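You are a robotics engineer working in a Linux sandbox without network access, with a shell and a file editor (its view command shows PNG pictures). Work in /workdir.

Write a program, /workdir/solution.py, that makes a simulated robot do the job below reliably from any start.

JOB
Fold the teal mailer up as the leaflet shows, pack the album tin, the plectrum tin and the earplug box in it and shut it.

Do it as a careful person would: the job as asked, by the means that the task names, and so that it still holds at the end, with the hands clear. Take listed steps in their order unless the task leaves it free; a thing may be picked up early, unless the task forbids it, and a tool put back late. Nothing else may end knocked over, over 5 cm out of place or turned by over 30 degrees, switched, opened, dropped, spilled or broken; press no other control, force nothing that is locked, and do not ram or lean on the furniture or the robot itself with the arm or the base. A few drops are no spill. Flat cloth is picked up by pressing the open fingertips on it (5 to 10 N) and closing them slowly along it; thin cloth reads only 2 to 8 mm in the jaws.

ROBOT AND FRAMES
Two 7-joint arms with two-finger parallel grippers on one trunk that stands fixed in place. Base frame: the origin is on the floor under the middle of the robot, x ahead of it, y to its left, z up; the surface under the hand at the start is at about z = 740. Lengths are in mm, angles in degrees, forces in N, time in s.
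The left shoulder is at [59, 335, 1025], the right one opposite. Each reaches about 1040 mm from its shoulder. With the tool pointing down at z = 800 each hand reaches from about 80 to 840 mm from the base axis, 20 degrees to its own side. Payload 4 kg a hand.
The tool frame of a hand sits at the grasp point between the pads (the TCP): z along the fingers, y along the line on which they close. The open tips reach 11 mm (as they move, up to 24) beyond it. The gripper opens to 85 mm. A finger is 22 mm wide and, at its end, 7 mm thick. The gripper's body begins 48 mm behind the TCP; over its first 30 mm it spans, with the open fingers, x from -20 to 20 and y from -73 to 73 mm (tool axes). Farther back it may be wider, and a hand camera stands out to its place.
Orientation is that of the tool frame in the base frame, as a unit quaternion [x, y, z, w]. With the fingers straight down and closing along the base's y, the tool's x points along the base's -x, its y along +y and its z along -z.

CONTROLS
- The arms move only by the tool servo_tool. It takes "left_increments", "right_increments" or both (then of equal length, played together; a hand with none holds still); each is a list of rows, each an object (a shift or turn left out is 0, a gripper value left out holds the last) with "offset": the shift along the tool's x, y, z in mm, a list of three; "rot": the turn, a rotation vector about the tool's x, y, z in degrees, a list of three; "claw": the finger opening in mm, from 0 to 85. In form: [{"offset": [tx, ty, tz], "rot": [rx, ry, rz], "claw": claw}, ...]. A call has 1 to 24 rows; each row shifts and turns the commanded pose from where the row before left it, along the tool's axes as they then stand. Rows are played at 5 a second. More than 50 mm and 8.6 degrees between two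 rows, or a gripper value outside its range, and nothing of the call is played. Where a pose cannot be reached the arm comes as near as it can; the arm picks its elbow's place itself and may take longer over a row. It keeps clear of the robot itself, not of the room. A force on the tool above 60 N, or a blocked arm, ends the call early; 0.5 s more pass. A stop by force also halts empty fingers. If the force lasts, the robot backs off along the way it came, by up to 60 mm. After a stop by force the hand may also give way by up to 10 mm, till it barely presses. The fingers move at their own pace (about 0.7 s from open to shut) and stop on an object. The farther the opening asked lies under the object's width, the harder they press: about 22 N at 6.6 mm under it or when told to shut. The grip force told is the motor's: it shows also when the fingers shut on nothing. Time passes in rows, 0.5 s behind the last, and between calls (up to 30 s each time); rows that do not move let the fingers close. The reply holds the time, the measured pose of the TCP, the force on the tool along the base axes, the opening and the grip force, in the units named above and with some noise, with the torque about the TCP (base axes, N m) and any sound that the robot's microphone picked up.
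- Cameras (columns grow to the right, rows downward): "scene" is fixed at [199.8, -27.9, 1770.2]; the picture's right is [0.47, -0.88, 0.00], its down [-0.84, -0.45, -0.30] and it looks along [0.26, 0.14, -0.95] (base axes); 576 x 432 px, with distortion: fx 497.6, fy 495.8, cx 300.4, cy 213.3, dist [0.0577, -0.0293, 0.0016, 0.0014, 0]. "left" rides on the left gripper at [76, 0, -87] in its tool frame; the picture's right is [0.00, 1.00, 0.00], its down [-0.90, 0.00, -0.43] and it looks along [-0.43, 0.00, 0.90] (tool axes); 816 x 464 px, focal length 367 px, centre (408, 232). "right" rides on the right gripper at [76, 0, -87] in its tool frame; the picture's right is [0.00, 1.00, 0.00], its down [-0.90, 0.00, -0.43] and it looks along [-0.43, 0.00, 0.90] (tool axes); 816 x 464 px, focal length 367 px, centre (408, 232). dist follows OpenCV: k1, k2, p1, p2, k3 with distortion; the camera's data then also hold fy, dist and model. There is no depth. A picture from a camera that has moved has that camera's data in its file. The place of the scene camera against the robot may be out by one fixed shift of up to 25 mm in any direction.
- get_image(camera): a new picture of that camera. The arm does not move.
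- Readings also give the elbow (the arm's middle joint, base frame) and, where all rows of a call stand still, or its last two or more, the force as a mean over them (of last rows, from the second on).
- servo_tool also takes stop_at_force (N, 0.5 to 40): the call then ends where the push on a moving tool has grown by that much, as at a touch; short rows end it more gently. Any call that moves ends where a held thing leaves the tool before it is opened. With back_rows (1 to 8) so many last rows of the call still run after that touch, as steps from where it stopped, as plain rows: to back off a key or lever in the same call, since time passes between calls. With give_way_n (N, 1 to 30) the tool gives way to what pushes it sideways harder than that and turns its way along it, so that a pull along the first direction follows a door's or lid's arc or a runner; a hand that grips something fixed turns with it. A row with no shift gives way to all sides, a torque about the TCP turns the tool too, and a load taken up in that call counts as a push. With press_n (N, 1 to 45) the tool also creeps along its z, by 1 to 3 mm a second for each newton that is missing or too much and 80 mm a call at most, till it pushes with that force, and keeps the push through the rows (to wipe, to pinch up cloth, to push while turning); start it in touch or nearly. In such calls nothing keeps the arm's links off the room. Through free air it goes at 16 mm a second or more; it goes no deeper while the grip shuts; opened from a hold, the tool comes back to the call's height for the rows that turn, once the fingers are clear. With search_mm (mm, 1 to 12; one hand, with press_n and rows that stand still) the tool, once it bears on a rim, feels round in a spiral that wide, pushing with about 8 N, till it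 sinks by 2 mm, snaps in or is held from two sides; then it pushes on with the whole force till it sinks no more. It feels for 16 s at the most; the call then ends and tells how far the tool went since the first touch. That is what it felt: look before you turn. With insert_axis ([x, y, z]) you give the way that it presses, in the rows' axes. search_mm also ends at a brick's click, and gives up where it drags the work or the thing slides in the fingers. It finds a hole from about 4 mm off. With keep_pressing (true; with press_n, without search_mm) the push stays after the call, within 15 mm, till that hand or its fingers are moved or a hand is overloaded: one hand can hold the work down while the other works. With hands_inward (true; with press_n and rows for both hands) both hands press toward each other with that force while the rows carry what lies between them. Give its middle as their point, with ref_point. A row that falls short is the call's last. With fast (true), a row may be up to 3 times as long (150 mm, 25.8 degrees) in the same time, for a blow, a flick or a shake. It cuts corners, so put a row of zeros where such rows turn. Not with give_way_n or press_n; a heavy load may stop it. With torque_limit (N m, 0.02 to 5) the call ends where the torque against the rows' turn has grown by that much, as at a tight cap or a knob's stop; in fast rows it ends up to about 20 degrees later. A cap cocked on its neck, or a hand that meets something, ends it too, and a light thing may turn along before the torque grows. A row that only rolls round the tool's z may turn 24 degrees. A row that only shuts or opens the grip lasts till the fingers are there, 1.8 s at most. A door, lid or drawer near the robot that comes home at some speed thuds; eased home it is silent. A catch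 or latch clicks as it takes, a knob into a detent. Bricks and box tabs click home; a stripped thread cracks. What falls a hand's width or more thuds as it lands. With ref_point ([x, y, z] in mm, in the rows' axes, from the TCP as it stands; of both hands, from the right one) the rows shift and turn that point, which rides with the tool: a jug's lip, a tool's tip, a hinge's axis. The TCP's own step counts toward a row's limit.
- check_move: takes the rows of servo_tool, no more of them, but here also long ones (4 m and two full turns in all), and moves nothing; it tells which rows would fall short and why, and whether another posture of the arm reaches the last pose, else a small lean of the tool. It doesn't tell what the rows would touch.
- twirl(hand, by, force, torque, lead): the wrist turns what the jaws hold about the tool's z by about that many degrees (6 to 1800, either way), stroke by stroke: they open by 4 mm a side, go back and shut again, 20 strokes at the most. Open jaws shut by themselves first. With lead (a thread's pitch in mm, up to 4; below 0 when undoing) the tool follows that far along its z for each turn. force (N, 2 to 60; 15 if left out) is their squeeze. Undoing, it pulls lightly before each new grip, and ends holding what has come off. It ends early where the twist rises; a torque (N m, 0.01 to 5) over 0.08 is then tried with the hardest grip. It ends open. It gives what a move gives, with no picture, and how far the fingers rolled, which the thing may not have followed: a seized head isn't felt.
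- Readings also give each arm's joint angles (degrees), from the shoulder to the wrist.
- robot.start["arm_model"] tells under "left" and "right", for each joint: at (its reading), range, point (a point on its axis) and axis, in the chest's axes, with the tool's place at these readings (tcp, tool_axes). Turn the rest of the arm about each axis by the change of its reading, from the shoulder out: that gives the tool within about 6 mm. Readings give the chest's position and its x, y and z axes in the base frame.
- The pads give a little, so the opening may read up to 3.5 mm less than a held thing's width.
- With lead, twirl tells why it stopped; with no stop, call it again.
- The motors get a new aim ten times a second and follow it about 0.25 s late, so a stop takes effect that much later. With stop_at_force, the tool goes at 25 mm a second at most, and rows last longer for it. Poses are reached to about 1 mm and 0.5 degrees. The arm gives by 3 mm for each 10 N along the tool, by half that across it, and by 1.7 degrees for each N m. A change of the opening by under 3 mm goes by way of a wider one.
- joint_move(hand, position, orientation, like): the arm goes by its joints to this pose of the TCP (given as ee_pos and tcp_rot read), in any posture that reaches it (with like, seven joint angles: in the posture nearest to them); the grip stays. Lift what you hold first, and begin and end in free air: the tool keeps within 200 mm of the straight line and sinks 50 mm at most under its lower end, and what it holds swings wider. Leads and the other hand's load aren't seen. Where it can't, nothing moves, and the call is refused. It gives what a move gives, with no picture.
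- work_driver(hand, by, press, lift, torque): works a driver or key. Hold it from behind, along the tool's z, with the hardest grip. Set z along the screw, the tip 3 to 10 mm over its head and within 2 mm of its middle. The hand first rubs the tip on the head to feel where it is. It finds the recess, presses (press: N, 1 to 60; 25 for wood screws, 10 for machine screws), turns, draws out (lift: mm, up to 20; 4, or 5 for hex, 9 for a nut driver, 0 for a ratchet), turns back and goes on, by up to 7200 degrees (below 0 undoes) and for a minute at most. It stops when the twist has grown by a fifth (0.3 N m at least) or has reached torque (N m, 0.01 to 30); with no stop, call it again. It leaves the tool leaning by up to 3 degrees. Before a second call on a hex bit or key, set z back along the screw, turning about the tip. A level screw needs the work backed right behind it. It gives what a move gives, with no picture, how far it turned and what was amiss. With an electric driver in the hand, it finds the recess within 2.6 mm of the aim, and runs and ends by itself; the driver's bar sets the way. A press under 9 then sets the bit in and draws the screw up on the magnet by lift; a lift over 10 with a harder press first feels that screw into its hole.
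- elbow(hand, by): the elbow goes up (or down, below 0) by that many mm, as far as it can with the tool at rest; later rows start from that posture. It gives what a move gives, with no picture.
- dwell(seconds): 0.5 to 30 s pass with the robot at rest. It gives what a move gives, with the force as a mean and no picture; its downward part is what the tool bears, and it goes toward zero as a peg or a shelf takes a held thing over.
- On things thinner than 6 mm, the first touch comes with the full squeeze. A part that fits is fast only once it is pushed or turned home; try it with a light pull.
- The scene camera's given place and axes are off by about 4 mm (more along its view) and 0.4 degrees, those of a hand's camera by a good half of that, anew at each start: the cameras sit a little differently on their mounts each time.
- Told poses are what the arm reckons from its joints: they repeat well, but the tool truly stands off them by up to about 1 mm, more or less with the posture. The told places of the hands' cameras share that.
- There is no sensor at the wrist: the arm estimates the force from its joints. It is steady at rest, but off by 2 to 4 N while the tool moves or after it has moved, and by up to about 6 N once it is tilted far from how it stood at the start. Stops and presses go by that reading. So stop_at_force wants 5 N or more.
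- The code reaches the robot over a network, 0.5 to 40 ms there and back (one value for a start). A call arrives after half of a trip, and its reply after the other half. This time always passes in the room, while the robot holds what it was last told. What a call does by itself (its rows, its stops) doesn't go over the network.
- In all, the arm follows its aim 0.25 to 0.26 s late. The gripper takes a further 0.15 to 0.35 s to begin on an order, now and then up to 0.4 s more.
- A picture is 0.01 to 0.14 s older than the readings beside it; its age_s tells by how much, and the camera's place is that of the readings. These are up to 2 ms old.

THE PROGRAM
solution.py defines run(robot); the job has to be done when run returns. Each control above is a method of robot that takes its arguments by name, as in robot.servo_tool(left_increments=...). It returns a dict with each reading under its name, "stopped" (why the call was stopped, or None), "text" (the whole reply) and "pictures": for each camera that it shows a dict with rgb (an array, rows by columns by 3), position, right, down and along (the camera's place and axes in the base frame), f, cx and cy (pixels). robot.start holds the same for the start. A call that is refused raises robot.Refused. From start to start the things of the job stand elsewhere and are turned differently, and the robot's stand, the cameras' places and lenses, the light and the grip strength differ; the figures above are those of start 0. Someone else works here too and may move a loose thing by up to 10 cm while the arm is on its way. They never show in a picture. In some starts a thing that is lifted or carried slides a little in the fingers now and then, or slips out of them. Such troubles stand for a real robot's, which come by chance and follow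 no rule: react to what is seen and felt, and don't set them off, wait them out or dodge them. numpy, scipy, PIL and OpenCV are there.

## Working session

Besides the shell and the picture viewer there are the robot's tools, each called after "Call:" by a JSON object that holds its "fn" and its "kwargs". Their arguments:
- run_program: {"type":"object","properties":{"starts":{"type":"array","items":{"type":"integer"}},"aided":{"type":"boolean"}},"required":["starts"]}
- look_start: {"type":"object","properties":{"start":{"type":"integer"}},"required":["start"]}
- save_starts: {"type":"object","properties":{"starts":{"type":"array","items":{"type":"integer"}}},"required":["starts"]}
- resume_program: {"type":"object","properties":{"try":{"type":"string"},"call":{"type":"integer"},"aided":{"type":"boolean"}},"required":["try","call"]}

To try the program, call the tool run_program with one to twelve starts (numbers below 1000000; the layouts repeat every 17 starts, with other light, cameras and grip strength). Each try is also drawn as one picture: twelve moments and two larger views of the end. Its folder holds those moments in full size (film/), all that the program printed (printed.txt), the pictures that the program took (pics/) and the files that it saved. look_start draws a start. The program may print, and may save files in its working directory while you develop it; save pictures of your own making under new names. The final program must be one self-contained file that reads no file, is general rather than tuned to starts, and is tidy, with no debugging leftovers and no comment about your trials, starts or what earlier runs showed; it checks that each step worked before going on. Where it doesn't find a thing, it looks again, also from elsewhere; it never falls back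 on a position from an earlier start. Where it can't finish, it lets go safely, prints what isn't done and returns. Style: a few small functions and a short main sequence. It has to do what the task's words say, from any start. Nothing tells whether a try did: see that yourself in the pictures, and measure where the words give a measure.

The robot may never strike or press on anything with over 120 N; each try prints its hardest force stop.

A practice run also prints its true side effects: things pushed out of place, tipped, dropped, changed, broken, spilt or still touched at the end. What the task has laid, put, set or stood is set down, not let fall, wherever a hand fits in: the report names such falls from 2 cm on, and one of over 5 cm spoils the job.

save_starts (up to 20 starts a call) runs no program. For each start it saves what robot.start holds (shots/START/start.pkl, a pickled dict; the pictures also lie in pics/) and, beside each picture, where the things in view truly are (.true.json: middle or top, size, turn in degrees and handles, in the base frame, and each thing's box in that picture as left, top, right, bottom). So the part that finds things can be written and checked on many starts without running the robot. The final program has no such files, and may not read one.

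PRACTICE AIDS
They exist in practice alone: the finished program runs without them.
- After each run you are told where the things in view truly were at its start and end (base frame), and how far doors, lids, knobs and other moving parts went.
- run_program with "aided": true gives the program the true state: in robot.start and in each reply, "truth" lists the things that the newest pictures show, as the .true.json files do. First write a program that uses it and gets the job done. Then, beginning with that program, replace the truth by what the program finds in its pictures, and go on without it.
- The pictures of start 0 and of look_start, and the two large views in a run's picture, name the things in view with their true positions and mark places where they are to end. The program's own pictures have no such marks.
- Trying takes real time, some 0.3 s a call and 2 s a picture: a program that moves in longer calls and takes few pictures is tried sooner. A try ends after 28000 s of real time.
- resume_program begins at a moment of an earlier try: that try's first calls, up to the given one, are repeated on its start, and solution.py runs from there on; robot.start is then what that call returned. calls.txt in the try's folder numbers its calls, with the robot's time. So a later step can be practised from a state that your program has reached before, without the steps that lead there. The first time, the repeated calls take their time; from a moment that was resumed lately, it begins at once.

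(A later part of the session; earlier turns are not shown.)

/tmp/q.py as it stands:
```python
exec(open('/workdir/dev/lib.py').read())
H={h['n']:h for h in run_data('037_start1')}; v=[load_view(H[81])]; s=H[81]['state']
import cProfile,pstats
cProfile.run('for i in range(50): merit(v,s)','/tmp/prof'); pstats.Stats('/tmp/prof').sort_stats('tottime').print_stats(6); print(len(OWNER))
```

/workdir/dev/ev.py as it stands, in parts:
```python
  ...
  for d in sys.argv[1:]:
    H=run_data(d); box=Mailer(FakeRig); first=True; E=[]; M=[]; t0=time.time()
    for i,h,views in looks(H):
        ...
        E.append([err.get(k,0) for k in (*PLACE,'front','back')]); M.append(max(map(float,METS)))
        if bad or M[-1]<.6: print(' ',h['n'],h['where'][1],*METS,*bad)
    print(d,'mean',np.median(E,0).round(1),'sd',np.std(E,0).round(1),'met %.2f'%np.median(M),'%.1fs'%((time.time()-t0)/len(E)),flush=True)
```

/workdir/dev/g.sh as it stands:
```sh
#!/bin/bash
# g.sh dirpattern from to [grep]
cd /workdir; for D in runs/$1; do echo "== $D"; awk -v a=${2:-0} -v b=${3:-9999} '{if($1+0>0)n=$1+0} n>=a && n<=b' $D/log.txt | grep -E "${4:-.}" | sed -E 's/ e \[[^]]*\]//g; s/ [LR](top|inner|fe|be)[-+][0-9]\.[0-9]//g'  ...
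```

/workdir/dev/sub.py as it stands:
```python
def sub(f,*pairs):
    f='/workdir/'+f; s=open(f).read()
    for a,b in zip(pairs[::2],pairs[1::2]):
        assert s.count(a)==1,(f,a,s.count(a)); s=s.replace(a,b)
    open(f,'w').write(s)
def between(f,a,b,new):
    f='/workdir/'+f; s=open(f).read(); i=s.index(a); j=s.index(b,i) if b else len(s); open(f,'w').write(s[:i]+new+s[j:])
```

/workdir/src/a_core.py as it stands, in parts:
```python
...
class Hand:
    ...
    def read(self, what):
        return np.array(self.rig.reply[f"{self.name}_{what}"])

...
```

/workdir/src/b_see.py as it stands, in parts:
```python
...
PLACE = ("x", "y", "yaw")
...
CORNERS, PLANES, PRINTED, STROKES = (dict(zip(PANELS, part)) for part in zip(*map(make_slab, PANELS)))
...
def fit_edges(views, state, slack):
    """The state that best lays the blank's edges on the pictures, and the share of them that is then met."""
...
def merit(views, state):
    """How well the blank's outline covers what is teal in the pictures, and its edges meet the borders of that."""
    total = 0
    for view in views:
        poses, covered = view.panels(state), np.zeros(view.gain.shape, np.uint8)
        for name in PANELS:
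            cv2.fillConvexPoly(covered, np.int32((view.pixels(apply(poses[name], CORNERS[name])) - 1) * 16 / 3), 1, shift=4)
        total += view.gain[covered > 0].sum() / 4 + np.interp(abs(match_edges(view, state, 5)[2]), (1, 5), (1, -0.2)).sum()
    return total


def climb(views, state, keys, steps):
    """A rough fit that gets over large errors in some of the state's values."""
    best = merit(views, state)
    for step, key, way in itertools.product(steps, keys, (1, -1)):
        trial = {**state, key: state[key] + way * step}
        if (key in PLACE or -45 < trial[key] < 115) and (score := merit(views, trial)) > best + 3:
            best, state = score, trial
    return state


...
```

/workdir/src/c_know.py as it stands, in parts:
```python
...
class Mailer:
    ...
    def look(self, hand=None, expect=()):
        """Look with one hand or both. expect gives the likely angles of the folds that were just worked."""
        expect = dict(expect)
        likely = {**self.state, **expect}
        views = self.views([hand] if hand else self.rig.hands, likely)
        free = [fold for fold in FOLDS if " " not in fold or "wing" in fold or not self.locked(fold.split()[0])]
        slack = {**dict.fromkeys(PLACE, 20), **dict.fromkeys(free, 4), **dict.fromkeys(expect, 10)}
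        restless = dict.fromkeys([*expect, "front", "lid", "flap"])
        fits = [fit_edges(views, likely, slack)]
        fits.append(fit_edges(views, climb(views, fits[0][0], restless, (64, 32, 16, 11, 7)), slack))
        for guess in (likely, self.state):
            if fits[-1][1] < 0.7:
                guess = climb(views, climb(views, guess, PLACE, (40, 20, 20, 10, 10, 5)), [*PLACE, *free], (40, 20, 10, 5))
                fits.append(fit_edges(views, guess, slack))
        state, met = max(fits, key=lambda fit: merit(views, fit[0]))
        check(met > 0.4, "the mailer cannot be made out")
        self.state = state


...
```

```bash
cd /workdir && python3 - <<'E'
exec(open('dev/sub.py').read())
between('src/b_see.py','        speed = rays @ planes','    return panel, teal','''        speed = planes[:, :3] @ rays.T + 1e-9
        reach = -planes[:, 3:] / speed
        enter, leave = np.where(speed < 0, reach, -np.inf), np.where(speed > 0, reach, np.inf)
        hit = enter.max(0) < np.minimum(leave.min(0), depth)
        depth[hit], panel[hit], teal[hit] = enter[:, hit].max(0), index, PRINTED[name][enter[:, hit].argmax(0)]
''')
E
python3 /tmp/q.py | grep seconds
cat > dev/evs.sh <<'E'
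#!/bin/bash
cd /workdir; export OMP_NUM_THREADS=1 OPENBLAS_NUM_THREADS=1; (cd runs; ls -d $1) | xargs -P2 -I{} sh -c 'python3 dev/ev.py {} > /tmp/ev_{}.txt 2>&1'; for d in $(cd runs; ls -d $1); do cut -c1-150 /tmp/ev_$d.txt; done
E
chmod +x dev/evs.sh; dev/evs.sh '037_*'
```

```text
         93603 function calls in 0.440 seconds
  57 raise_back 0.56 0.58 0.56 0.50 back:44+6
  139 fold_side 0.93 0.93 Rtop:48-33
  141 fold_side 0.84 0.84 Rtop:48-34
  146 fold_side 0.85 0.85 Rtop:48-34
  151 fold_side 0.87 0.86 Rtop:48-34
  159 fold_side 0.86 0.86 Rtop:48-34
  171 fold_side 0.93 0.90 Rtop:48-34 Ltop:47-33
  187 pack 0.93 0.93 Rtop:48-34 Ltop:47-33
  209 pack 0.93 0.93 Rtop:48-34 Ltop:47-33
  225 pack 0.93 0.93 Rtop:48-34 Ltop:47-33
  227 prepare_lid 0.84 0.83 Rtop:48-35 Ltop:47-33
  233 prepare_lid 0.84 0.83 Rtop:48-35 Ltop:47-33
  241 prepare_lid 0.90 0.90 Rtop:48-35 Ltop:47-33
  243 prepare_lid 0.82 0.82 Rtop:48-35 Ltop:47-34
  251 prepare_lid 0.92 0.92 Rtop:48-35 Ltop:47-34
  253 shut_lid 0.87 0.87 Rtop:48-35 Ltop:47-34
  265 shut_lid 0.60 0.76 Rtop:48-36 Linner:110+25 Ltop:47-47 flap:88+22
  276 take_stock 0.83 0.83 Rtop:48-36 Linner:110+25 Ltop:47-47
  278 shut_lid 0.84 0.85 Rtop:48-36 Linner:110+25 Ltop:47-47
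  289 shut_lid 0.83 0.84 Rtop:48-36 Linner:110+25 Ltop:47-47 flap:97+11
037_start1 mean [ 1.7 -0.2  0.1  0.2  0.7] sd [0.3 0.3 0.1 0.7 1. ] met 0.85 0.9s
  122 fold_side 0.83 0.84 Rtop:50-31
  124 fold_side 0.73 0.73 Rtop:50-31
  129 fold_side 0.74 0.74 Rtop:50-31
  134 fold_side 0.79 0.79 Rtop:50-31
  139 set_upright 0.84 0.84 Rtop:50-31
  147 fold_side 0.81 0.81 Rtop:50-31
  159 fold_side 0.93 0.93 Linner:24-74 Rtop:50-32
  175 pack 0.89 0.89 Linner:24-74 Rtop:50-32
  191 pack 0.91 0.90 Linner:24-74 Rtop:50-32
  204 pack 0.88 0.89 Linner:24-74 Rtop:50-32
  206 prepare_lid 0.78 0.77 Linner:24-74 Rtop:50-32
  212 prepare_lid 0.77 0.78 Linner:24-74 Rtop:50-32
  220 prepare_lid 0.88 0.88 Linner:24-74 Rtop:50-33
  222 prepare_lid 0.86 0.86 Linner:24-74 Rtop:50-33
  230 prepare_lid 0.90 0.90 Linner:24-71 Rtop:50-33
  232 shut_lid 0.86 0.88 Linner:24-64 Rtop:50-33
  241 shut_lid 0.11 0.73 Linner:24-61 Rtop:50-33 flap:123+30
  252 take_stock 0.74 0.83 Linner:24-61 Rtop:50-33
  254 shut_lid 0.81 0.81 Linner:24-61 Rtop:50-33
  265 shut_lid 0.08 0.86 Linner:24-61 Rtop:50-33
  276 take_stock 0.85 0.85 Linner:24-61 Rtop:50-33
  278 shut_lid 0.82 0.82 Linner:24-60 Rtop:50-33
  288 shut_lid 0.65 0.85 Linner:24-60 Rtop:50-33
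  299 take_stock 0.86 0.87 Linner:24-60 Rtop:50-33
  301 shut_lid 0.84 0.83 Linner:24-61 Rtop:50-33
  313 shut_lid 0.86 0.86 Linner:24-61 Rtop:50-33 flap:122+20
037_start11 mean [ 1.5  0.3 -0.1  0.1  0.3] sd [0.4 0.6 0.2 1.1 0.8] met 0.84 0.9s
  41 lift_lid 0.74 0.75 front:7+7
  47 raise_back 0.54 0.54 0.54 0.44 Lbe:-42-35 back:43+5 Lwing:-40-40
  56 raise_back 0.72 0.73 Lwing:-42-42
  71 raise_front 0.71 0.71 Lwing:-41-41
  74 fold_side 0.77 0.77 Lwing:-41-41
  79 fold_side 0.79 0.79 Lwing:-41-41
  84 fold_side 0.78 0.78 Lwing:-41-41
  89 set_upright 0.75 0.75 Lwing:-41-41
  97 fold_side 0.75 0.74 Lwing:-41-41
  115 fold_side 0.64 0.64 0.65 0.65 Rtop:48-30 Rinner:2-99
  117 fold_side 0.61 0.61 0.69 0.69 front:80-3 Rtop:48-30 Rinner:2-100 back:92+4 Lwall:-22-22
  122 fold_side 0.63 0.63 0.67 0.66 Rtop:48-30 Rinner:2-100 back:91+4 Lwall:-17-18
  127 fold_side 0.64 0.63 0.63 0.64 Rtop:48-30 Lbe:34-53 Rinner:2-99 back:91+4 Lwall:-17-17
  132 set_upright 0.63 0.71 Rtop:48-31 Lbe:34-53 Rinner:2-99 Lwall:-10-10
  137 set_upright 0.69 0.68 0.69 0.69 Rtop:48-31 Lbe:34-53 Rinner:2-99
  145 fold_side 0.71 0.71 Rtop:48-31 Lbe:36-51 Rinner:2-99
  157 fold_side 0.75 0.74 Rtop:48-31 Lbe:32-58 Rinner:2-98 Lfe:81-8 Ltop:50-30
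  180 take_stock 0.69 0.69 0.69 0.69 Rtop:48-31 Lbe:32-58 Rinner:2-98 Lfe:81-8 Ltop:50-30
  203 take_stock 0.76 0.77 Rtop:48-31 Lbe:32-58 Rinner:2-98 Lfe:81-8 Ltop:50-30
  233 pack 0.73 0.74 Rtop:48-31 Lbe:32-58 Rinner:2-98 Lfe:81-8 Ltop:50-30
  256 take_stock 0.75 0.75 Rtop:48-31 Lbe:32-58 Rinner:2-98 Lfe:81-8 Ltop:50-30
  272 pack 0.71 0.69 0.71 Rtop:48-31 Lbe:32-58 Rinner:2-98 Lfe:81-8 Ltop:50-30
  288 pack 0.75 0.75 Rtop:48-31 Lbe:32-58 Rinner:2-98 Lfe:81-8 Ltop:50-30
  290 prepare_lid 0.65 0.65 0.65 0.65 Rtop:48-32 Lbe:32-58 Rinner:2-98 Lfe:81-8 Ltop:50-30
  296 prepare_lid 0.57 0.62 0.62 0.45 Rtop:48-32 Lbe:32-58 Rinner:2-98 Lfe:81-8 Ltop:50-30
  304 prepare_lid 0.67 0.66 0.67 0.62 Rtop:48-32 Lbe:32-58 Rinner:2-97 Lfe:81-8 Ltop:50-30
  306 prepare_lid 0.79 0.79 Rtop:48-32 Lbe:32-58 Rinner:2-97 Lfe:81-8 Ltop:50-31
  314 prepare_lid 0.61 0.62 0.61 0.61 Rtop:48-32 Lbe:32-58 Rinner:2-97 Lfe:81-8 Ltop:50-31
  316 shut_lid 0.82 0.82 Rtop:48-32 Lbe:32-58 Rinner:2-97 Lfe:81-8 Ltop:50-32
  333 take_stock 0.58 0.67 0.66 0.66 Rtop:48-32 Lbe:32-58 Rinner:2-97 Lfe:81-8 Ltop:50-32
  335 shut_lid 0.83 0.83 Rtop:48-32 Lbe:32-58 Rinner:2-97 Lfe:81-9 Ltop:50-32
  344 shut_lid 0.55 0.64 0.55 0.62 Rtop:48-32 Lbe:32-58 Rinner:2-97 Lfe:81-8 Ltop:50-37
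037_start14 mean [ 2.3 -1.   0.1 -0.1  0.8] sd [1.1 1.  0.2 1.8 1.5] met 0.72 2.2s
  58 raise_back 0.51 0.54 0.51 0.40 Rbe:8+8 Lfe:-19-20 Lbe:-43-37 Lwing:-38-38
  67 raise_back 0.77 0.77 Lfe:-15-16 Lwing:-37-37
  82 raise_front 0.80 0.80 Lwing:-34-34
  85 fold_side 0.76 0.75 Lwing:-33-33
  90 fold_side 0.67 0.68 0.67 0.55 Lfe:28+41
  125 fold_side 0.84 0.84 Rtop:49-31
  127 fold_side 0.78 0.78 Rtop:49-32
  132 fold_side 0.82 0.81 Rtop:49-32
  137 fold_side 0.80 0.80 Rtop:49-32
  142 set_upright 0.80 0.80 Rtop:49-32
  147 set_upright 0.79 0.80 Rtop:49-32
  155 fold_side 0.77 0.76 Rtop:49-32
  167 fold_side 0.84 0.81 Rtop:49-32
  183 pack 0.84 0.85 Rtop:49-32
  199 pack 0.84 0.84 Rtop:49-32
  215 pack 0.83 0.83 Rtop:49-32
  217 prepare_lid 0.76 0.76 Rtop:49-33
  223 prepare_lid 0.74 0.79 Rtop:49-33
  231 prepare_lid 0.87 0.88 Rtop:49-33
  233 prepare_lid 0.82 0.83 Rtop:49-33
  241 prepare_lid 0.87 0.87 Rtop:49-33
  243 shut_lid 0.84 0.83 Rtop:49-33
  253 shut_lid 0.55 0.70 Rtop:49-33 flap:97+32 Lwing:102+8
  264 take_stock 0.70 0.80 Rtop:49-33
  266 shut_lid 0.80 0.80 Rtop:49-33
  277 shut_lid 0.84 0.85 Rtop:49-33 flap:101+16
037_start16 mean [ 0.9 -1.2 -0.1 -0.2  0.4] sd [0.6 0.8 0.1 1.  0.8] met 0.80 1.1s
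  77 raise_back 0.56 0.56 0.58 0.37 Lbe:-42-35 Lwing:-40-40
  86 raise_back 0.80 0.80 Lwing:-38-38
  101 raise_front 0.85 0.84 Lwing:-36-36
  104 fold_side 0.79 0.78 Lwing:-35-35
  109 fold_side 0.70 0.71 Lwing:-35-35
  114 fold_side 0.72 0.72 Lwing:-35-35
  119 set_upright 0.79 0.79 Lwing:-34-34
  124 set_upright 0.79 0.79 Lwing:-34-34
  132 fold_side 0.75 0.76 Lwing:-33-33
  150 fold_side 0.83 0.85 Lwing:-30-30 Rtop:48-32
  152 fold_side 0.71 0.71 Lwing:-29-29 Rtop:48-33
  157 fold_side 0.72 0.74 Lwing:-28-28 Rtop:48-33
  162 fold_side 0.76 0.76 Lwing:-27-27 Rtop:48-33
  167 set_upright 0.77 0.77 Lwing:-26-26 Rtop:48-33
  172 set_upright 0.77 0.77 Lwing:-26-26 Rtop:48-33
  180 fold_side 0.75 0.75 Lwing:-24-24 Rtop:48-33
  192 fold_side 0.89 0.84 Linner:30-69 Rtop:48-33
  208 pack 0.83 0.84 Linner:30-69 Rtop:48-33
  231 take_stock 0.86 0.86 Linner:30-69 Rtop:48-33
  247 pack 0.83 0.83 Linner:30-69 Rtop:48-33
  263 pack 0.84 0.84 Linner:30-69 Rtop:48-33
  265 prepare_lid 0.81 0.81 Linner:30-69 Rtop:48-33
  271 prepare_lid 0.79 0.81 Linner:30-69 Rtop:48-33
  279 prepare_lid 0.86 0.86 Linner:30-69 Rtop:48-33
  281 prepare_lid 0.81 0.81 Linner:30-70 Rtop:48-33
  289 prepare_lid 0.86 0.85 Linner:30-68 Rtop:48-33
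  291 shut_lid 0.82 0.83 Linner:30-68 Rtop:48-33
  308 take_stock 0.73 0.86 Linner:30-62 Rtop:48-33
  310 shut_lid 0.83 0.83 Linner:30-61 Rtop:48-33
  324 shut_lid 0.47 0.64 0.79 Linner:30-56 Lwing:114+16 Rtop:48-33
  335 take_stock 0.76 0.76 Linner:30-56 Lwing:111+13 Rtop:48-33
  337 shut_lid 0.76 0.76 Linner:30-56 Lwing:111+13 Rtop:48-33
  348 shut_lid 0.80 0.77 Linner:30-55 Lwing:111+13 lid:90+22 Rtop:48-33
  359 take_stock 0.80 0.85 Linner:30-55 Lwing:111+13 Rtop:48-33
  361 shut_lid 0.85 0.85 Linner:30-55 Lwing:111+13 Rtop:48-33
  372 shut_lid 0.89 0.88 Linner:30-55 Lwing:111+13 lid:104+12 Rtop:48-33 flap:80-7
037_start5 mean [ 1.5 -0.6 -0.1 -0.1  0.2] sd [0.6 0.9 0.2 1.4 0.7] met 0.81 1.2s
  81 raise_back 0.52 0.53 0.54 0.47 lid:-3-7 back:45+4
  113 fold_side 0.65 0.65 0.67 0.62 Lbe:-31-30
  118 fold_side 0.67 0.68 0.67 0.63 Lbe:-31-29
  123 set_upright 0.79 0.80 Lbe:-31-30
  131 fold_side 0.80 0.80 Lbe:-30-30
  146 fold_side 0.74 0.76 Rtop:45-35 Lbe:-30-25
  157 take_stock 0.70 0.70 Rtop:45-35 Lbe:-30-24
  160 fold_side 0.75 0.74 Rtop:45-35 Lbe:-30-29
  178 fold_side 0.72 0.71 Lbe:-29-24
  210 fold_side 0.77 0.76 Rtop:45-40
  221 take_stock 0.75 0.74 Rtop:45-40
  224 fold_side 0.75 0.75 Rtop:45-40
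  242 fold_side 0.78 0.77 Rtop:43-43
  244 fold_side 0.84 0.84 Rtop:43-43
  249 fold_side 0.85 0.84 Rtop:43-43
  254 fold_side 0.86 0.87 Rtop:43-43
  259 set_upright 0.86 0.86 Rtop:43-44
  267 fold_side 0.83 0.83 Rtop:43-44
  279 fold_side 0.74 0.75 Rtop:43-44 Rinner:115+23 Ltop:49-31
  295 pack 0.73 0.73 Rtop:43-44 Rinner:115+23 Ltop:49-31
  311 pack 0.73 0.73 Rtop:43-44 Rinner:115+23 Ltop:49-31
  334 take_stock 0.72 0.72 Rtop:43-44 Rinner:115+23 Ltop:49-31
  350 pack 0.75 0.74 Rtop:43-44 Rinner:115+22 Ltop:49-31
  352 prepare_lid 0.78 0.77 Rtop:43-44 Rinner:115+22 Ltop:49-31
  358 prepare_lid 0.78 0.83 Rtop:43-44 Rinner:115+22 Ltop:49-31
  366 prepare_lid 0.67 0.68 0.69 0.67 Rtop:43-44 Rinner:115+23 Ltop:49-31
  368 prepare_lid 0.76 0.75 Rtop:43-44 Rinner:115+23 Ltop:49-31
  376 prepare_lid 0.68 0.67 0.68 0.69 Rtop:43-44 Rinner:115+23 Ltop:49-32
  378 shut_lid 0.79 0.78 Rtop:43-44 Rinner:115+23 Ltop:49-32
  387 shut_lid 0.49 0.64 0.49 0.59 Rtop:43-44 Rinner:115+23 Ltop:49-32
  398 take_stock 0.62 0.62 0.62 0.62 Rtop:43-44 Rinner:115+23 Ltop:49-32 Rwing:111+19
  400 shut_lid 0.71 0.70 0.71 Rtop:43-44 Rinner:115+23 Ltop:49-32 Rwing:111+19
  411 shut_lid 0.71 0.69 0.71 flap:99+12 Rtop:43-44 Rinner:115+23 Ltop:49-32 Rwing:111+19
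037_start9 mean [ 0.5 -0.1 -0.1  0.3  0.5] sd [0.6 0.7 0.3 0.7 1. ] met 0.75 1.7s
```

```bash
cd /workdir && python3 - <<'E'
exec(open('dev/sub.py').read())
sub('src/b_see.py','> best + 3:','> best + 3 + step / 2:','.sum() / 4 +','.sum() / 3 +')
between('src/c_know.py','        restless = dict','        state, met = max','''        restless = dict.fromkeys([*list(expect)[:1], "front", "lid", "flap"])
        fits = []
        for guess in (likely, self.state) if expect else (likely,):
            state, met = fit_edges(views, guess, slack)
            fits.append((state, met))
            if met < 0.5:
                state = climb(views, guess, [*PLACE, "back", "lid"], (40, 20, 20, 10, 10, 5))
            fits.append(fit_edges(views, climb(views, state, restless, (64, 32, 22, 16, 11, 7)), slack))
''')
sub('src/c_know.py','expect gives the likely angles of the folds that were just worked."""','expect gives the likely angles of the fold just worked, and of others it moved."""')
E
dev/evs.sh '037_*'; dev/g.sh 037_start5 336 348 | sed -E 's/ (alb|ple|ear) \[[^]]*\]//g' | cut -c1-150
```

```text
  57 raise_back 0.56 0.58 0.10 0.54
  139 fold_side 0.93 0.93 0.70 0.88 Rtop:56-25 Rinner:-7-105
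  141 fold_side 0.76 0.75 Rtop:56-26 Rinner:-7-106
  146 fold_side 0.77 0.77 0.70 0.69 Rtop:56-26 Rinner:-7-106
  151 fold_side 0.78 0.78 0.76 0.78 Rtop:56-26 Rinner:-7-106
  159 fold_side 0.76 0.76 0.52 0.66 Rtop:56-26 Rinner:-7-105
  171 fold_side 0.87 0.87 0.61 0.80 Rtop:56-27 Rinner:-7-104 Linner:3-96 Ltop:48-33
  187 pack 0.80 0.80 Rtop:56-27 Rinner:-7-104 Linner:3-96 Ltop:48-33
  209 pack 0.79 0.79 Rtop:56-27 Rinner:-7-104 Linner:3-96 Ltop:48-33
  225 pack 0.80 0.80 Rtop:56-27 Rinner:-7-104 Linner:3-96 Ltop:48-33
  227 prepare_lid 0.74 0.74 Rtop:56-27 Rinner:-7-104 Linner:3-96 Ltop:48-33
  233 prepare_lid 0.74 0.74 0.60 0.75 Rtop:56-27 Rinner:-7-104 Linner:3-96 Ltop:48-33
  241 prepare_lid 0.76 0.76 0.70 0.76 Rtop:56-28 Rinner:-7-103 Linner:3-96 Ltop:48-33
  243 prepare_lid 0.67 0.68 Rtop:56-28 Rinner:-7-103 Linner:3-96 Ltop:48-33
  251 prepare_lid 0.77 0.77 0.72 0.77 Rtop:56-28 Rinner:-7-103 Linner:3-95 Ltop:48-34
  253 shut_lid 0.71 0.71 Rtop:56-28 Rinner:-7-103 Linner:3-95 Ltop:48-34
  265 shut_lid 0.59 0.77 0.35 0.76 Rtop:56-28 Rinner:-7-103 Linner:3-82 Ltop:48-47
  276 take_stock 0.76 0.76 Rtop:56-28 Rinner:-7-103 Linner:3-82 Ltop:48-47
  278 shut_lid 0.79 0.79 Rtop:56-28 Rinner:-7-103 Linner:3-82 Ltop:48-47
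  289 shut_lid 0.69 0.70 0.47 0.69 Rtop:56-28 Rinner:-7-103 Linner:3-83 Ltop:48-46 flap:96+9
037_start1 mean [ 1.7 -0.4  0.1  0.4  0.7] sd [0.3 0.4 0.1 0.6 0.5] met 0.80 1.6s
  122 fold_side 0.83 0.83 0.62 0.79 Rtop:56-25 Rinner:-7-105
  124 fold_side 0.65 0.65 Rtop:56-25 Rinner:-7-106
  129 fold_side 0.65 0.65 0.59 0.59 Rtop:56-25 Rinner:-7-106
  134 fold_side 0.71 0.71 0.67 0.70 Rtop:56-25 Rinner:-7-106
  139 set_upright 0.70 0.76 Rtop:56-25 Rinner:-7-106
  147 fold_side 0.72 0.72 0.49 0.64 Rtop:56-25 Rinner:-7-106
  159 fold_side 0.86 0.86 0.61 0.79 Ltop:49-32 Linner:2-96 Rtop:56-25 Rinner:-7-105
  175 pack 0.76 0.76 Ltop:49-32 Linner:2-96 Rtop:56-25 Rinner:-7-105
  191 pack 0.77 0.77 Ltop:49-32 Linner:2-96 Rtop:56-25 Rinner:-7-105
  204 pack 0.76 0.76 Ltop:49-32 Linner:2-96 Rtop:56-25 Rinner:-7-105
  206 prepare_lid 0.70 0.69 Ltop:49-32 Linner:2-96 Rtop:56-26 Rinner:-7-105
  212 prepare_lid 0.70 0.69 0.55 0.70 Ltop:49-32 Linner:2-96 Rtop:56-26 Rinner:-7-105
  220 prepare_lid 0.75 0.75 0.67 0.75 Ltop:49-32 Linner:2-96 Rtop:56-26 Rinner:-7-104
  222 prepare_lid 0.68 0.66 Ltop:49-32 Linner:2-97 Rtop:56-26 Rinner:-7-104
  230 prepare_lid 0.77 0.75 0.68 0.76 Ltop:49-33 Linner:2-94 Rtop:56-26 Rinner:-7-104
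  232 shut_lid 0.70 0.74 Ltop:49-34 Linner:2-87 Rtop:56-26 Rinner:-7-104
  241 shut_lid 0.12 0.24 0.06 0.65 Ltop:49-45 Linner:2-84 Rtop:56-26 Rinner:-7-104
  252 take_stock 0.66 0.67 Ltop:49-45 Linner:2-84 Rtop:56-26 Rinner:-7-104
  254 shut_lid 0.67 0.68 Ltop:49-45 Linner:2-84 Rtop:56-26 Rinner:-7-104
  265 shut_lid 0.12 0.66 0.07 0.67 Ltop:49-45 Linner:2-83 Rtop:56-26 Rinner:-7-104
  276 take_stock 0.65 0.66 Ltop:49-45 Linner:2-83 Rtop:56-26 Rinner:-7-104
  278 shut_lid 0.74 0.75 Ltop:49-45 Linner:2-83 Rtop:56-26 Rinner:-7-104
  288 shut_lid 0.40 0.65 0.39 0.65 Ltop:49-45 Linner:2-83 Rtop:56-26 Rinner:-7-104
  299 take_stock 0.67 0.66 Ltop:49-45 Linner:2-83 Rtop:56-26 Rinner:-7-104
  301 shut_lid 0.68 0.68 Ltop:49-45 Linner:2-83 Rtop:56-26 Rinner:-7-104
  313 shut_lid 0.53 0.54 0.46 0.53 Ltop:49-45 Linner:2-83 Rtop:56-27 Rinner:-7-104 flap:115+13
037_start11 mean [ 1.5  0.3 -0.   0.1  0.2] sd [0.3 0.6 0.2 1.1 0.8] met 0.75 1.7s
  47 raise_back 0.53 0.54 0.08 0.53 back:44+6 lid:-4-11 flap:10+9
  115 fold_side 0.68 0.66 0.53 0.66 Rfe:81-9 Rtop:46-32 Rinner:-1-102 back:91+3
  117 fold_side 0.64 0.64 Rfe:81-9 Rtop:46-32 Rinner:-1-103
  122 fold_side 0.67 0.67 0.62 0.61 Rfe:81-9 Rtop:46-33 Rinner:-1-103
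  127 fold_side 0.67 0.67 0.64 0.67 Rfe:81-9 Rtop:46-33 Rinner:-1-102
  132 set_upright 0.75 0.80 Rfe:81-9 Rtop:46-33 Rinner:-1-102
  137 set_upright 0.78 0.79 Rfe:81-9 Rtop:46-33 Rinner:-1-102
  145 fold_side 0.76 0.76 0.51 0.67 Rfe:81-9 Rtop:46-33 Rinner:-1-102
  157 fold_side 0.75 0.73 0.54 0.69 Rfe:81-9 Rtop:46-33 Rinner:-1-101 Ltop:54-27 Linner:-6-105
  180 take_stock 0.62 0.62 Rfe:81-9 Rtop:46-33 Rinner:-1-101 Ltop:54-27 Linner:-6-105
  203 take_stock 0.74 0.73 Rfe:81-9 Rtop:46-33 Rinner:-1-101 Ltop:54-27 Linner:-6-105
  233 pack 0.65 0.65 Rfe:81-9 Rtop:46-33 Rinner:-1-101 Ltop:54-27 Linner:-6-105
  256 take_stock 0.71 0.71 Rfe:81-9 Rtop:46-33 Rinner:-1-101 Ltop:54-27 Linner:-6-105
  272 pack 0.63 0.61 Rfe:81-9 Rtop:46-33 Rinner:-1-101 Ltop:54-27 Linner:-6-105
  288 pack 0.69 0.69 Rfe:81-9 Rtop:46-33 Rinner:-1-101 Ltop:54-27 Linner:-6-105
  290 prepare_lid 0.75 0.75 Rfe:81-9 Rtop:46-34 Rinner:-1-101 Ltop:54-27 Linner:-6-105
  296 prepare_lid 0.71 0.74 0.60 0.75 Rfe:81-9 Rtop:46-34 Rinner:-1-101 Ltop:54-27 Linner:-6-105
  304 prepare_lid 0.64 0.66 0.60 0.64 Rfe:81-9 Rtop:46-34 Rinner:-1-100 Ltop:54-27 Linner:-6-105
  306 prepare_lid 0.67 0.67 Rfe:81-9 Rtop:46-34 Rinner:-1-100 Ltop:54-28 Linner:-6-105
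  314 prepare_lid 0.61 0.61 0.54 0.61 Rfe:81-9 Rtop:46-34 Rinner:-1-100 Ltop:54-28 Linner:-6-103
  316 shut_lid 0.70 0.70 Rfe:81-9 Rtop:46-34 Rinner:-1-100 Ltop:54-28 Linner:-6-103
  333 take_stock 0.56 0.67 Rfe:81-9 Rtop:46-34 Rinner:-1-100 Ltop:54-28 Linner:-6-103
  335 shut_lid 0.67 0.67 Rfe:81-9 Rtop:46-34 Rinner:-1-100 Ltop:54-28 Linner:-6-103
  344 shut_lid 0.47 0.58 0.34 0.58 Rfe:81-9 Rtop:46-34 Rinner:-1-100 Ltop:54-33 Linner:-6-98
037_start14 mean [ 1.6 -0.8  0.1  0.3  0.8] sd [0.8 0.9 0.2 1.3 1.4] met 0.72 1.5s
  58 raise_back 0.51 0.54 0.04 0.10 Rwall:7+7 back:50+12 lid:-1-8 flap:11+10
  125 fold_side 0.83 0.84 0.67 0.80 Rinner:3-96 Rtop:50-31
  127 fold_side 0.71 0.70 Rinner:3-97 Rtop:50-31
  132 fold_side 0.72 0.72 0.68 0.65 Rinner:3-97 Rtop:50-31
  137 fold_side 0.71 0.71 0.69 0.71 Rinner:3-97 Rtop:50-31
  142 set_upright 0.71 0.71 Rinner:3-97 Rtop:50-31
  147 set_upright 0.71 0.71 Rinner:3-97 Rtop:50-31
  155 fold_side 0.66 0.67 0.48 0.56 Rinner:3-97 Rtop:50-32
  167 fold_side 0.80 0.80 0.58 0.74 Rinner:3-95 Rtop:50-32
  183 pack 0.79 0.79 Rinner:3-95 Rtop:50-32
  199 pack 0.78 0.78 Rinner:3-95 Rtop:50-32
  215 pack 0.78 0.78 Rinner:3-95 Rtop:50-32
  217 prepare_lid 0.65 0.65 Rinner:3-96 Rtop:50-32
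  223 prepare_lid 0.63 0.68 0.56 0.68 Rinner:3-96 Rtop:50-32
  231 prepare_lid 0.81 0.81 0.72 0.80 Rinner:3-95 Rtop:50-33
  233 prepare_lid 0.82 0.83 Rinner:3-95 Rtop:50-33
  241 prepare_lid 0.79 0.79 0.73 0.79 Rinner:3-95 Rtop:50-33
  243 shut_lid 0.84 0.84 Rinner:3-95 Rtop:50-33
  253 shut_lid 0.52 0.68 0.35 0.78 Rinner:3-94 Rtop:50-33 Lwing:102+8
  264 take_stock 0.79 0.78 Rinner:3-94 Rtop:50-33
  266 shut_lid 0.77 0.77 Rinner:3-94 Rtop:50-33
  277 shut_lid 0.78 0.76 0.53 0.78 Rinner:3-94 Rtop:50-33 lid:85-9 flap:104+18
037_start16 mean [ 0.8 -1.2 -0.1 -0.2  0.4] sd [0.6 0.8 0.1 1.  2.2] met 0.79 1.5s
  77 raise_back 0.57 0.56 0.07 0.58 back:44+5 lid:-2-7
  150 fold_side 0.88 0.87 0.66 0.83 Rinner:2-97 Rtop:49-31
  152 fold_side 0.71 0.71 Rinner:2-97 Rtop:49-31
  157 fold_side 0.71 0.72 0.65 0.65 Rinner:2-97 Rtop:49-31
  162 fold_side 0.74 0.73 0.71 0.74 Rinner:2-97 Rtop:49-31
  167 set_upright 0.73 0.73 Rinner:2-97 Rtop:49-32
  172 set_upright 0.75 0.75 Rinner:2-97 Rtop:49-32
  180 fold_side 0.72 0.72 0.51 0.65 Rinner:2-97 Rtop:49-32
  192 fold_side 0.83 0.83 0.65 0.77 Linner:-6-105 Ltop:53-27 Rinner:2-96 Rtop:49-32
  208 pack 0.77 0.77 Linner:-6-105 Ltop:53-27 Rinner:2-96 Rtop:49-32
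  231 take_stock 0.79 0.78 Linner:-6-105 Ltop:53-27 Rinner:2-96 Rtop:49-32
  247 pack 0.76 0.76 Linner:-6-105 Ltop:53-27 Rinner:2-96 Rtop:49-32
  263 pack 0.78 0.78 Linner:-6-105 Ltop:53-27 Rinner:2-96 Rtop:49-32
  265 prepare_lid 0.69 0.69 Linner:-6-105 Ltop:53-27 Rinner:2-97 Rtop:49-32
  271 prepare_lid 0.69 0.68 0.56 0.69 Linner:-6-105 Ltop:53-27 Rinner:2-97 Rtop:49-32
  279 prepare_lid 0.78 0.78 0.71 0.78 Linner:-6-105 Ltop:53-27 Rinner:2-96 Rtop:49-32
  281 prepare_lid 0.74 0.73 Linner:-6-106 Ltop:53-27 back:93+3 Rinner:2-96 Rtop:49-32
  289 prepare_lid 0.77 0.77 0.70 0.78 Linner:-6-104 Ltop:53-28 Rinner:2-96 Rtop:49-32
  291 shut_lid 0.77 0.76 Linner:-6-104 Ltop:53-28 Rinner:2-96 Rtop:49-32
  308 take_stock 0.64 0.76 Linner:-6-98 Ltop:53-28 Rinner:2-96 Rtop:49-32
  310 shut_lid 0.76 0.76 Linner:-6-96 Ltop:53-34 Rinner:2-96 Rtop:49-32
  324 shut_lid 0.54 0.76 0.27 0.76 Linner:-6-92 Ltop:53-42 Rinner:2-96 Rtop:49-32
  335 take_stock 0.74 0.74 Linner:-6-92 Ltop:53-41 Rinner:2-96 Rtop:49-32
  337 shut_lid 0.72 0.71 Linner:-6-92 Ltop:53-41 Rinner:2-96 Rtop:49-32
  348 shut_lid 0.64 0.64 0.51 0.63 Linner:-6-91 Ltop:53-41 Rinner:2-96 Rtop:49-32
  359 take_stock 0.64 0.65 Linner:-6-91 Ltop:53-41 Rinner:2-96 Rtop:49-32
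  361 shut_lid 0.66 0.62 Linner:-6-91 Ltop:53-41 Rinner:2-96 Rtop:49-32 flap:112+7
  372 shut_lid 0.69 0.68 0.64 0.68 Linner:-6-91 Ltop:53-41 lid:82-10 Rinner:2-96 Rtop:49-32 flap:102+14
037_start5 mean [ 1.4 -0.6 -0.1  0.2 -0. ] sd [0.5 0.9 0.2 1.3 1. ] met 0.76 1.7s
  81 raise_back 0.52 0.53 0.05 0.56 flap:10+8 lid:-4-9 back:45+5
  146 fold_side 0.78 0.78 0.61 0.75 Rfe:81-8 Rtop:50-31 Rinner:4-95
  157 take_stock 0.71 0.71 Rfe:81-8 Rtop:50-31 Rinner:4-95
  160 fold_side 0.77 0.77 Rfe:81-8 Rtop:50-31 Rinner:4-95
  178 fold_side 0.73 0.74 0.71 0.70 Rfe:81-8 Rtop:48-36 Rinner:6-90
  189 take_stock 0.70 0.69 Rfe:81-8 Rtop:48-36 Rinner:6-90
  192 fold_side 0.77 0.76 Rfe:81-8 Rtop:48-36 Rinner:6-89
  210 fold_side 0.76 0.75 0.73 0.73 Rfe:81-8 Rtop:48-37 Rinner:5-89
  221 take_stock 0.71 0.71 Rfe:81-8 Rtop:48-37 Rinner:5-89
  224 fold_side 0.76 0.78 Rfe:81-8 Rtop:48-37 Rinner:5-89
  242 fold_side 0.76 0.75 0.73 0.73 Rfe:81-8 Rtop:50-37 Rinner:4-89
  244 fold_side 0.75 0.75 Rfe:81-8 Rtop:50-37 Rinner:4-90
  249 fold_side 0.76 0.76 0.70 0.69 Rfe:81-8 Rtop:50-37 Rinner:4-89
  254 fold_side 0.75 0.75 0.73 0.74 Rfe:81-8 Rtop:50-37 Rinner:4-89 back:85-3
  259 set_upright 0.75 0.77 Rfe:81-8 Rtop:50-37 Rinner:4-89 back:85-3
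  267 fold_side 0.74 0.74 0.54 0.73 Rfe:81-9 Rtop:50-37 Rinner:4-89 back:84-4
  279 fold_side 0.70 0.68 0.52 0.65 Rfe:81-8 Rtop:50-38 Rinner:4-88 Ltop:45-35 Linner:6-93
  295 pack 0.64 0.64 Rfe:81-8 Rtop:50-38 Rinner:4-88 Ltop:45-35 Linner:6-93
  311 pack 0.63 0.63 Rfe:81-8 Rtop:50-38 Rinner:4-88 Ltop:45-35 Linner:6-93
  334 take_stock 0.62 0.63 Rfe:81-8 Rtop:50-38 Rinner:4-88 Ltop:45-35 Linner:6-93
  350 pack 0.65 0.64 Rfe:81-8 Rtop:50-38 Rinner:4-88 Ltop:45-35 Linner:6-93
  352 prepare_lid 0.72 0.71 Rfe:81-8 Rtop:50-38 Rinner:4-89 Ltop:45-35 Linner:6-93
  358 prepare_lid 0.68 0.72 0.58 0.72 Rfe:81-8 Rtop:50-38 Rinner:4-88 Ltop:45-35 Linner:6-93
  366 prepare_lid 0.58 0.58 0.53 0.58 Rfe:81-8 Rtop:50-38 Rinner:4-88 Ltop:45-36 Linner:6-93
  368 prepare_lid 0.58 0.59 Rfe:81-8 Rtop:50-38 Rinner:4-88 Ltop:45-36 Linner:6-94
  376 prepare_lid 0.58 0.58 0.52 0.58 Rfe:81-8 Rtop:50-38 Rinner:4-88 Ltop:45-36 Linner:6-93
  378 shut_lid 0.60 0.61 Rfe:81-8 Rtop:50-38 Rinner:4-88 Ltop:45-36 Linner:6-93
  387 shut_lid 0.45 0.65 0.30 0.65 Rfe:81-8 Rtop:50-38 Rinner:4-88 Ltop:45-36 Linner:6-92
  398 take_stock 0.61 0.61 Rfe:81-8 Rtop:50-38 Rinner:4-88 Ltop:45-36 Linner:6-92
  400 shut_lid 0.67 0.67 Rfe:81-8 Rtop:50-38 Rinner:4-88 Ltop:45-36 Linner:6-92
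  411 shut_lid 0.71 0.71 0.45 0.62 flap:78-9 Rfe:81-8 lid:109+17 Rtop:50-38 Rinner:4-88 Ltop:45-36 Linner:6-92
037_start9 mean [ 0.6 -0.2 -0.   0.3  0.4] sd [0.6 0.7 0.2 0.7 1.4] met 0.73 1.6s
== runs/037_start5
336 754s pin_ridge L [-76.8 -7.9 82.3] w 50.0 F [-2.7 0.9 14.3] BOX [469.7 105.7 -97.9 0.0]
  # met 0.78 place [471.2 104.8 -97.9] front:104 back:89 err [1.5 -0.9 0.0] Linner+11.9 Ltop-12.0 front+13.1
338 760s shut_lid R [151.4 0.8 273.1] w 66.0 F [0.5 0.4 0.6]
339 762s shut_lid R [0.9 -7.9 180.4] w 66.0 F [-0.0 0.8 0.8]
340 768s shut_lid R [1.4 -33.5 89.9] w 76.8 F [1.9 3.2 5.0] flap=103 Lwing=103 lid=71
341 770s shut_lid R [1.1 -26.5 80.8] w 81.3 F [3.8 9.8 17.0] lid=76 flap=101 Lwing=130
342 778s shut_lid BOX [466.4 105.1 -99.5 0.0]
343 780s shut_lid R [1.0 -35.5 97.6] w 76.5 F [-0.6 0.6 -1.1] flap=106 Lwing=102 lid=68
344 784s shut_lid R [149.5 8.4 266.1] w 76.5 F [-1.8 -0.3 1.0]
345 787s lift_off L [-87.6 -7.9 152.4] w 85.3 F [0.1 -0.8 2.4] Lwing=98
  # met 0.78 place [468.1 104.9 -99.6] lid:67 flap:109 front:104 back:91 err [1.8 -0.2 -0.1] Linner+12.6 Ltop-11.9 back+1.1 front+13.1 flap+3.4
  # PRINT Could not shut the lid: the lid does not stay shut.
  # met 0.80 place [467.7 104.5 -99.5] front:102 back:90 err [1.4 -0.7 -0.0] Linner+12.5 Ltop-11.9 front+10.8 flap+3.1
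```

```bash
cd /workdir && python3 - <<'E'
exec(open('dev/sub.py').read())
sub('src/b_see.py','(1, 5), (1, -0.2)','(1, 5), (1, -0.7)')
sub('dev/ev.py',"        if bad or M[-1]<.6:","        keys={b.split(':')[0] for b in bad}; bad=[b for b in bad if b.split(':')[0] not in old]; old=keys-{'front','back','lid'}\n        if bad or M[-1]<.5:","first=True;","first=True; old=();")
E
dev/evs.sh '037_*'
```

```text
037_start1 mean [ 1.8 -0.3  0.1  0.2  0.7] sd [0.3 0.4 0.2 0.6 0.5] met 0.86 1.5s
037_start11 mean [ 1.5  0.2 -0.1  0.1  0.3] sd [0.4 0.5 0.2 1.1 0.7] met 0.84 1.5s
  47 raise_back 0.54 0.55 0.08 0.53 back:43+5 lid:-3-10 flap:12+11
  115 fold_side 0.67 0.67 0.53 0.66 Rfe:82-7 back:91+3
037_start14 mean [ 1.9 -1.1  0.1  0.   0.8] sd [0.8 1.  0.2 1.4 1.3] met 0.78 1.4s
  58 raise_back 0.51 0.54 0.04 0.06 Rwall:7+7 back:50+12 lid:-1-8 flap:11+10
  125 fold_side 0.84 0.84 0.64 0.81 Rinner:3-97 Rtop:50-30
  132 fold_side 0.72 0.71 0.65 0.67 Lfe:94+7
  253 shut_lid 0.51 0.68 0.35 0.78 Lwing:102+8
  277 shut_lid 0.80 0.74 0.53 0.76 flap:102+16
037_start16 mean [ 0.8 -1.2 -0.1 -0.1  0.3] sd [0.6 0.8 0.1 1.  2.2] met 0.79 1.5s
  77 raise_back 0.57 0.56 0.07 0.53 back:45+6 lid:-3-9
  192 fold_side 0.89 0.89 0.68 0.84 Linner:2-97 Ltop:49-31
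  348 shut_lid 0.72 0.70 0.54 0.72 lid:95+28
  372 shut_lid 0.78 0.74 0.78 0.74 lid:84-8 flap:98+10
037_start5 mean [ 1.4 -0.6 -0.1  0.1  0.1] sd [0.5 0.9 0.2 1.3 1.1] met 0.83 1.6s
  81 raise_back 0.51 0.53 0.05 0.51 flap:10+9 lid:-4-8 back:45+4
  178 fold_side 0.75 0.75 0.76 0.75 Rtop:54-30
  411 shut_lid 0.70 0.71 0.48 0.67 flap:102+15
037_start9 mean [ 0.5 -0.1 -0.1  0.3  0.6] sd [0.6 0.7 0.2 0.7 1. ] met 0.75 1.5s
```

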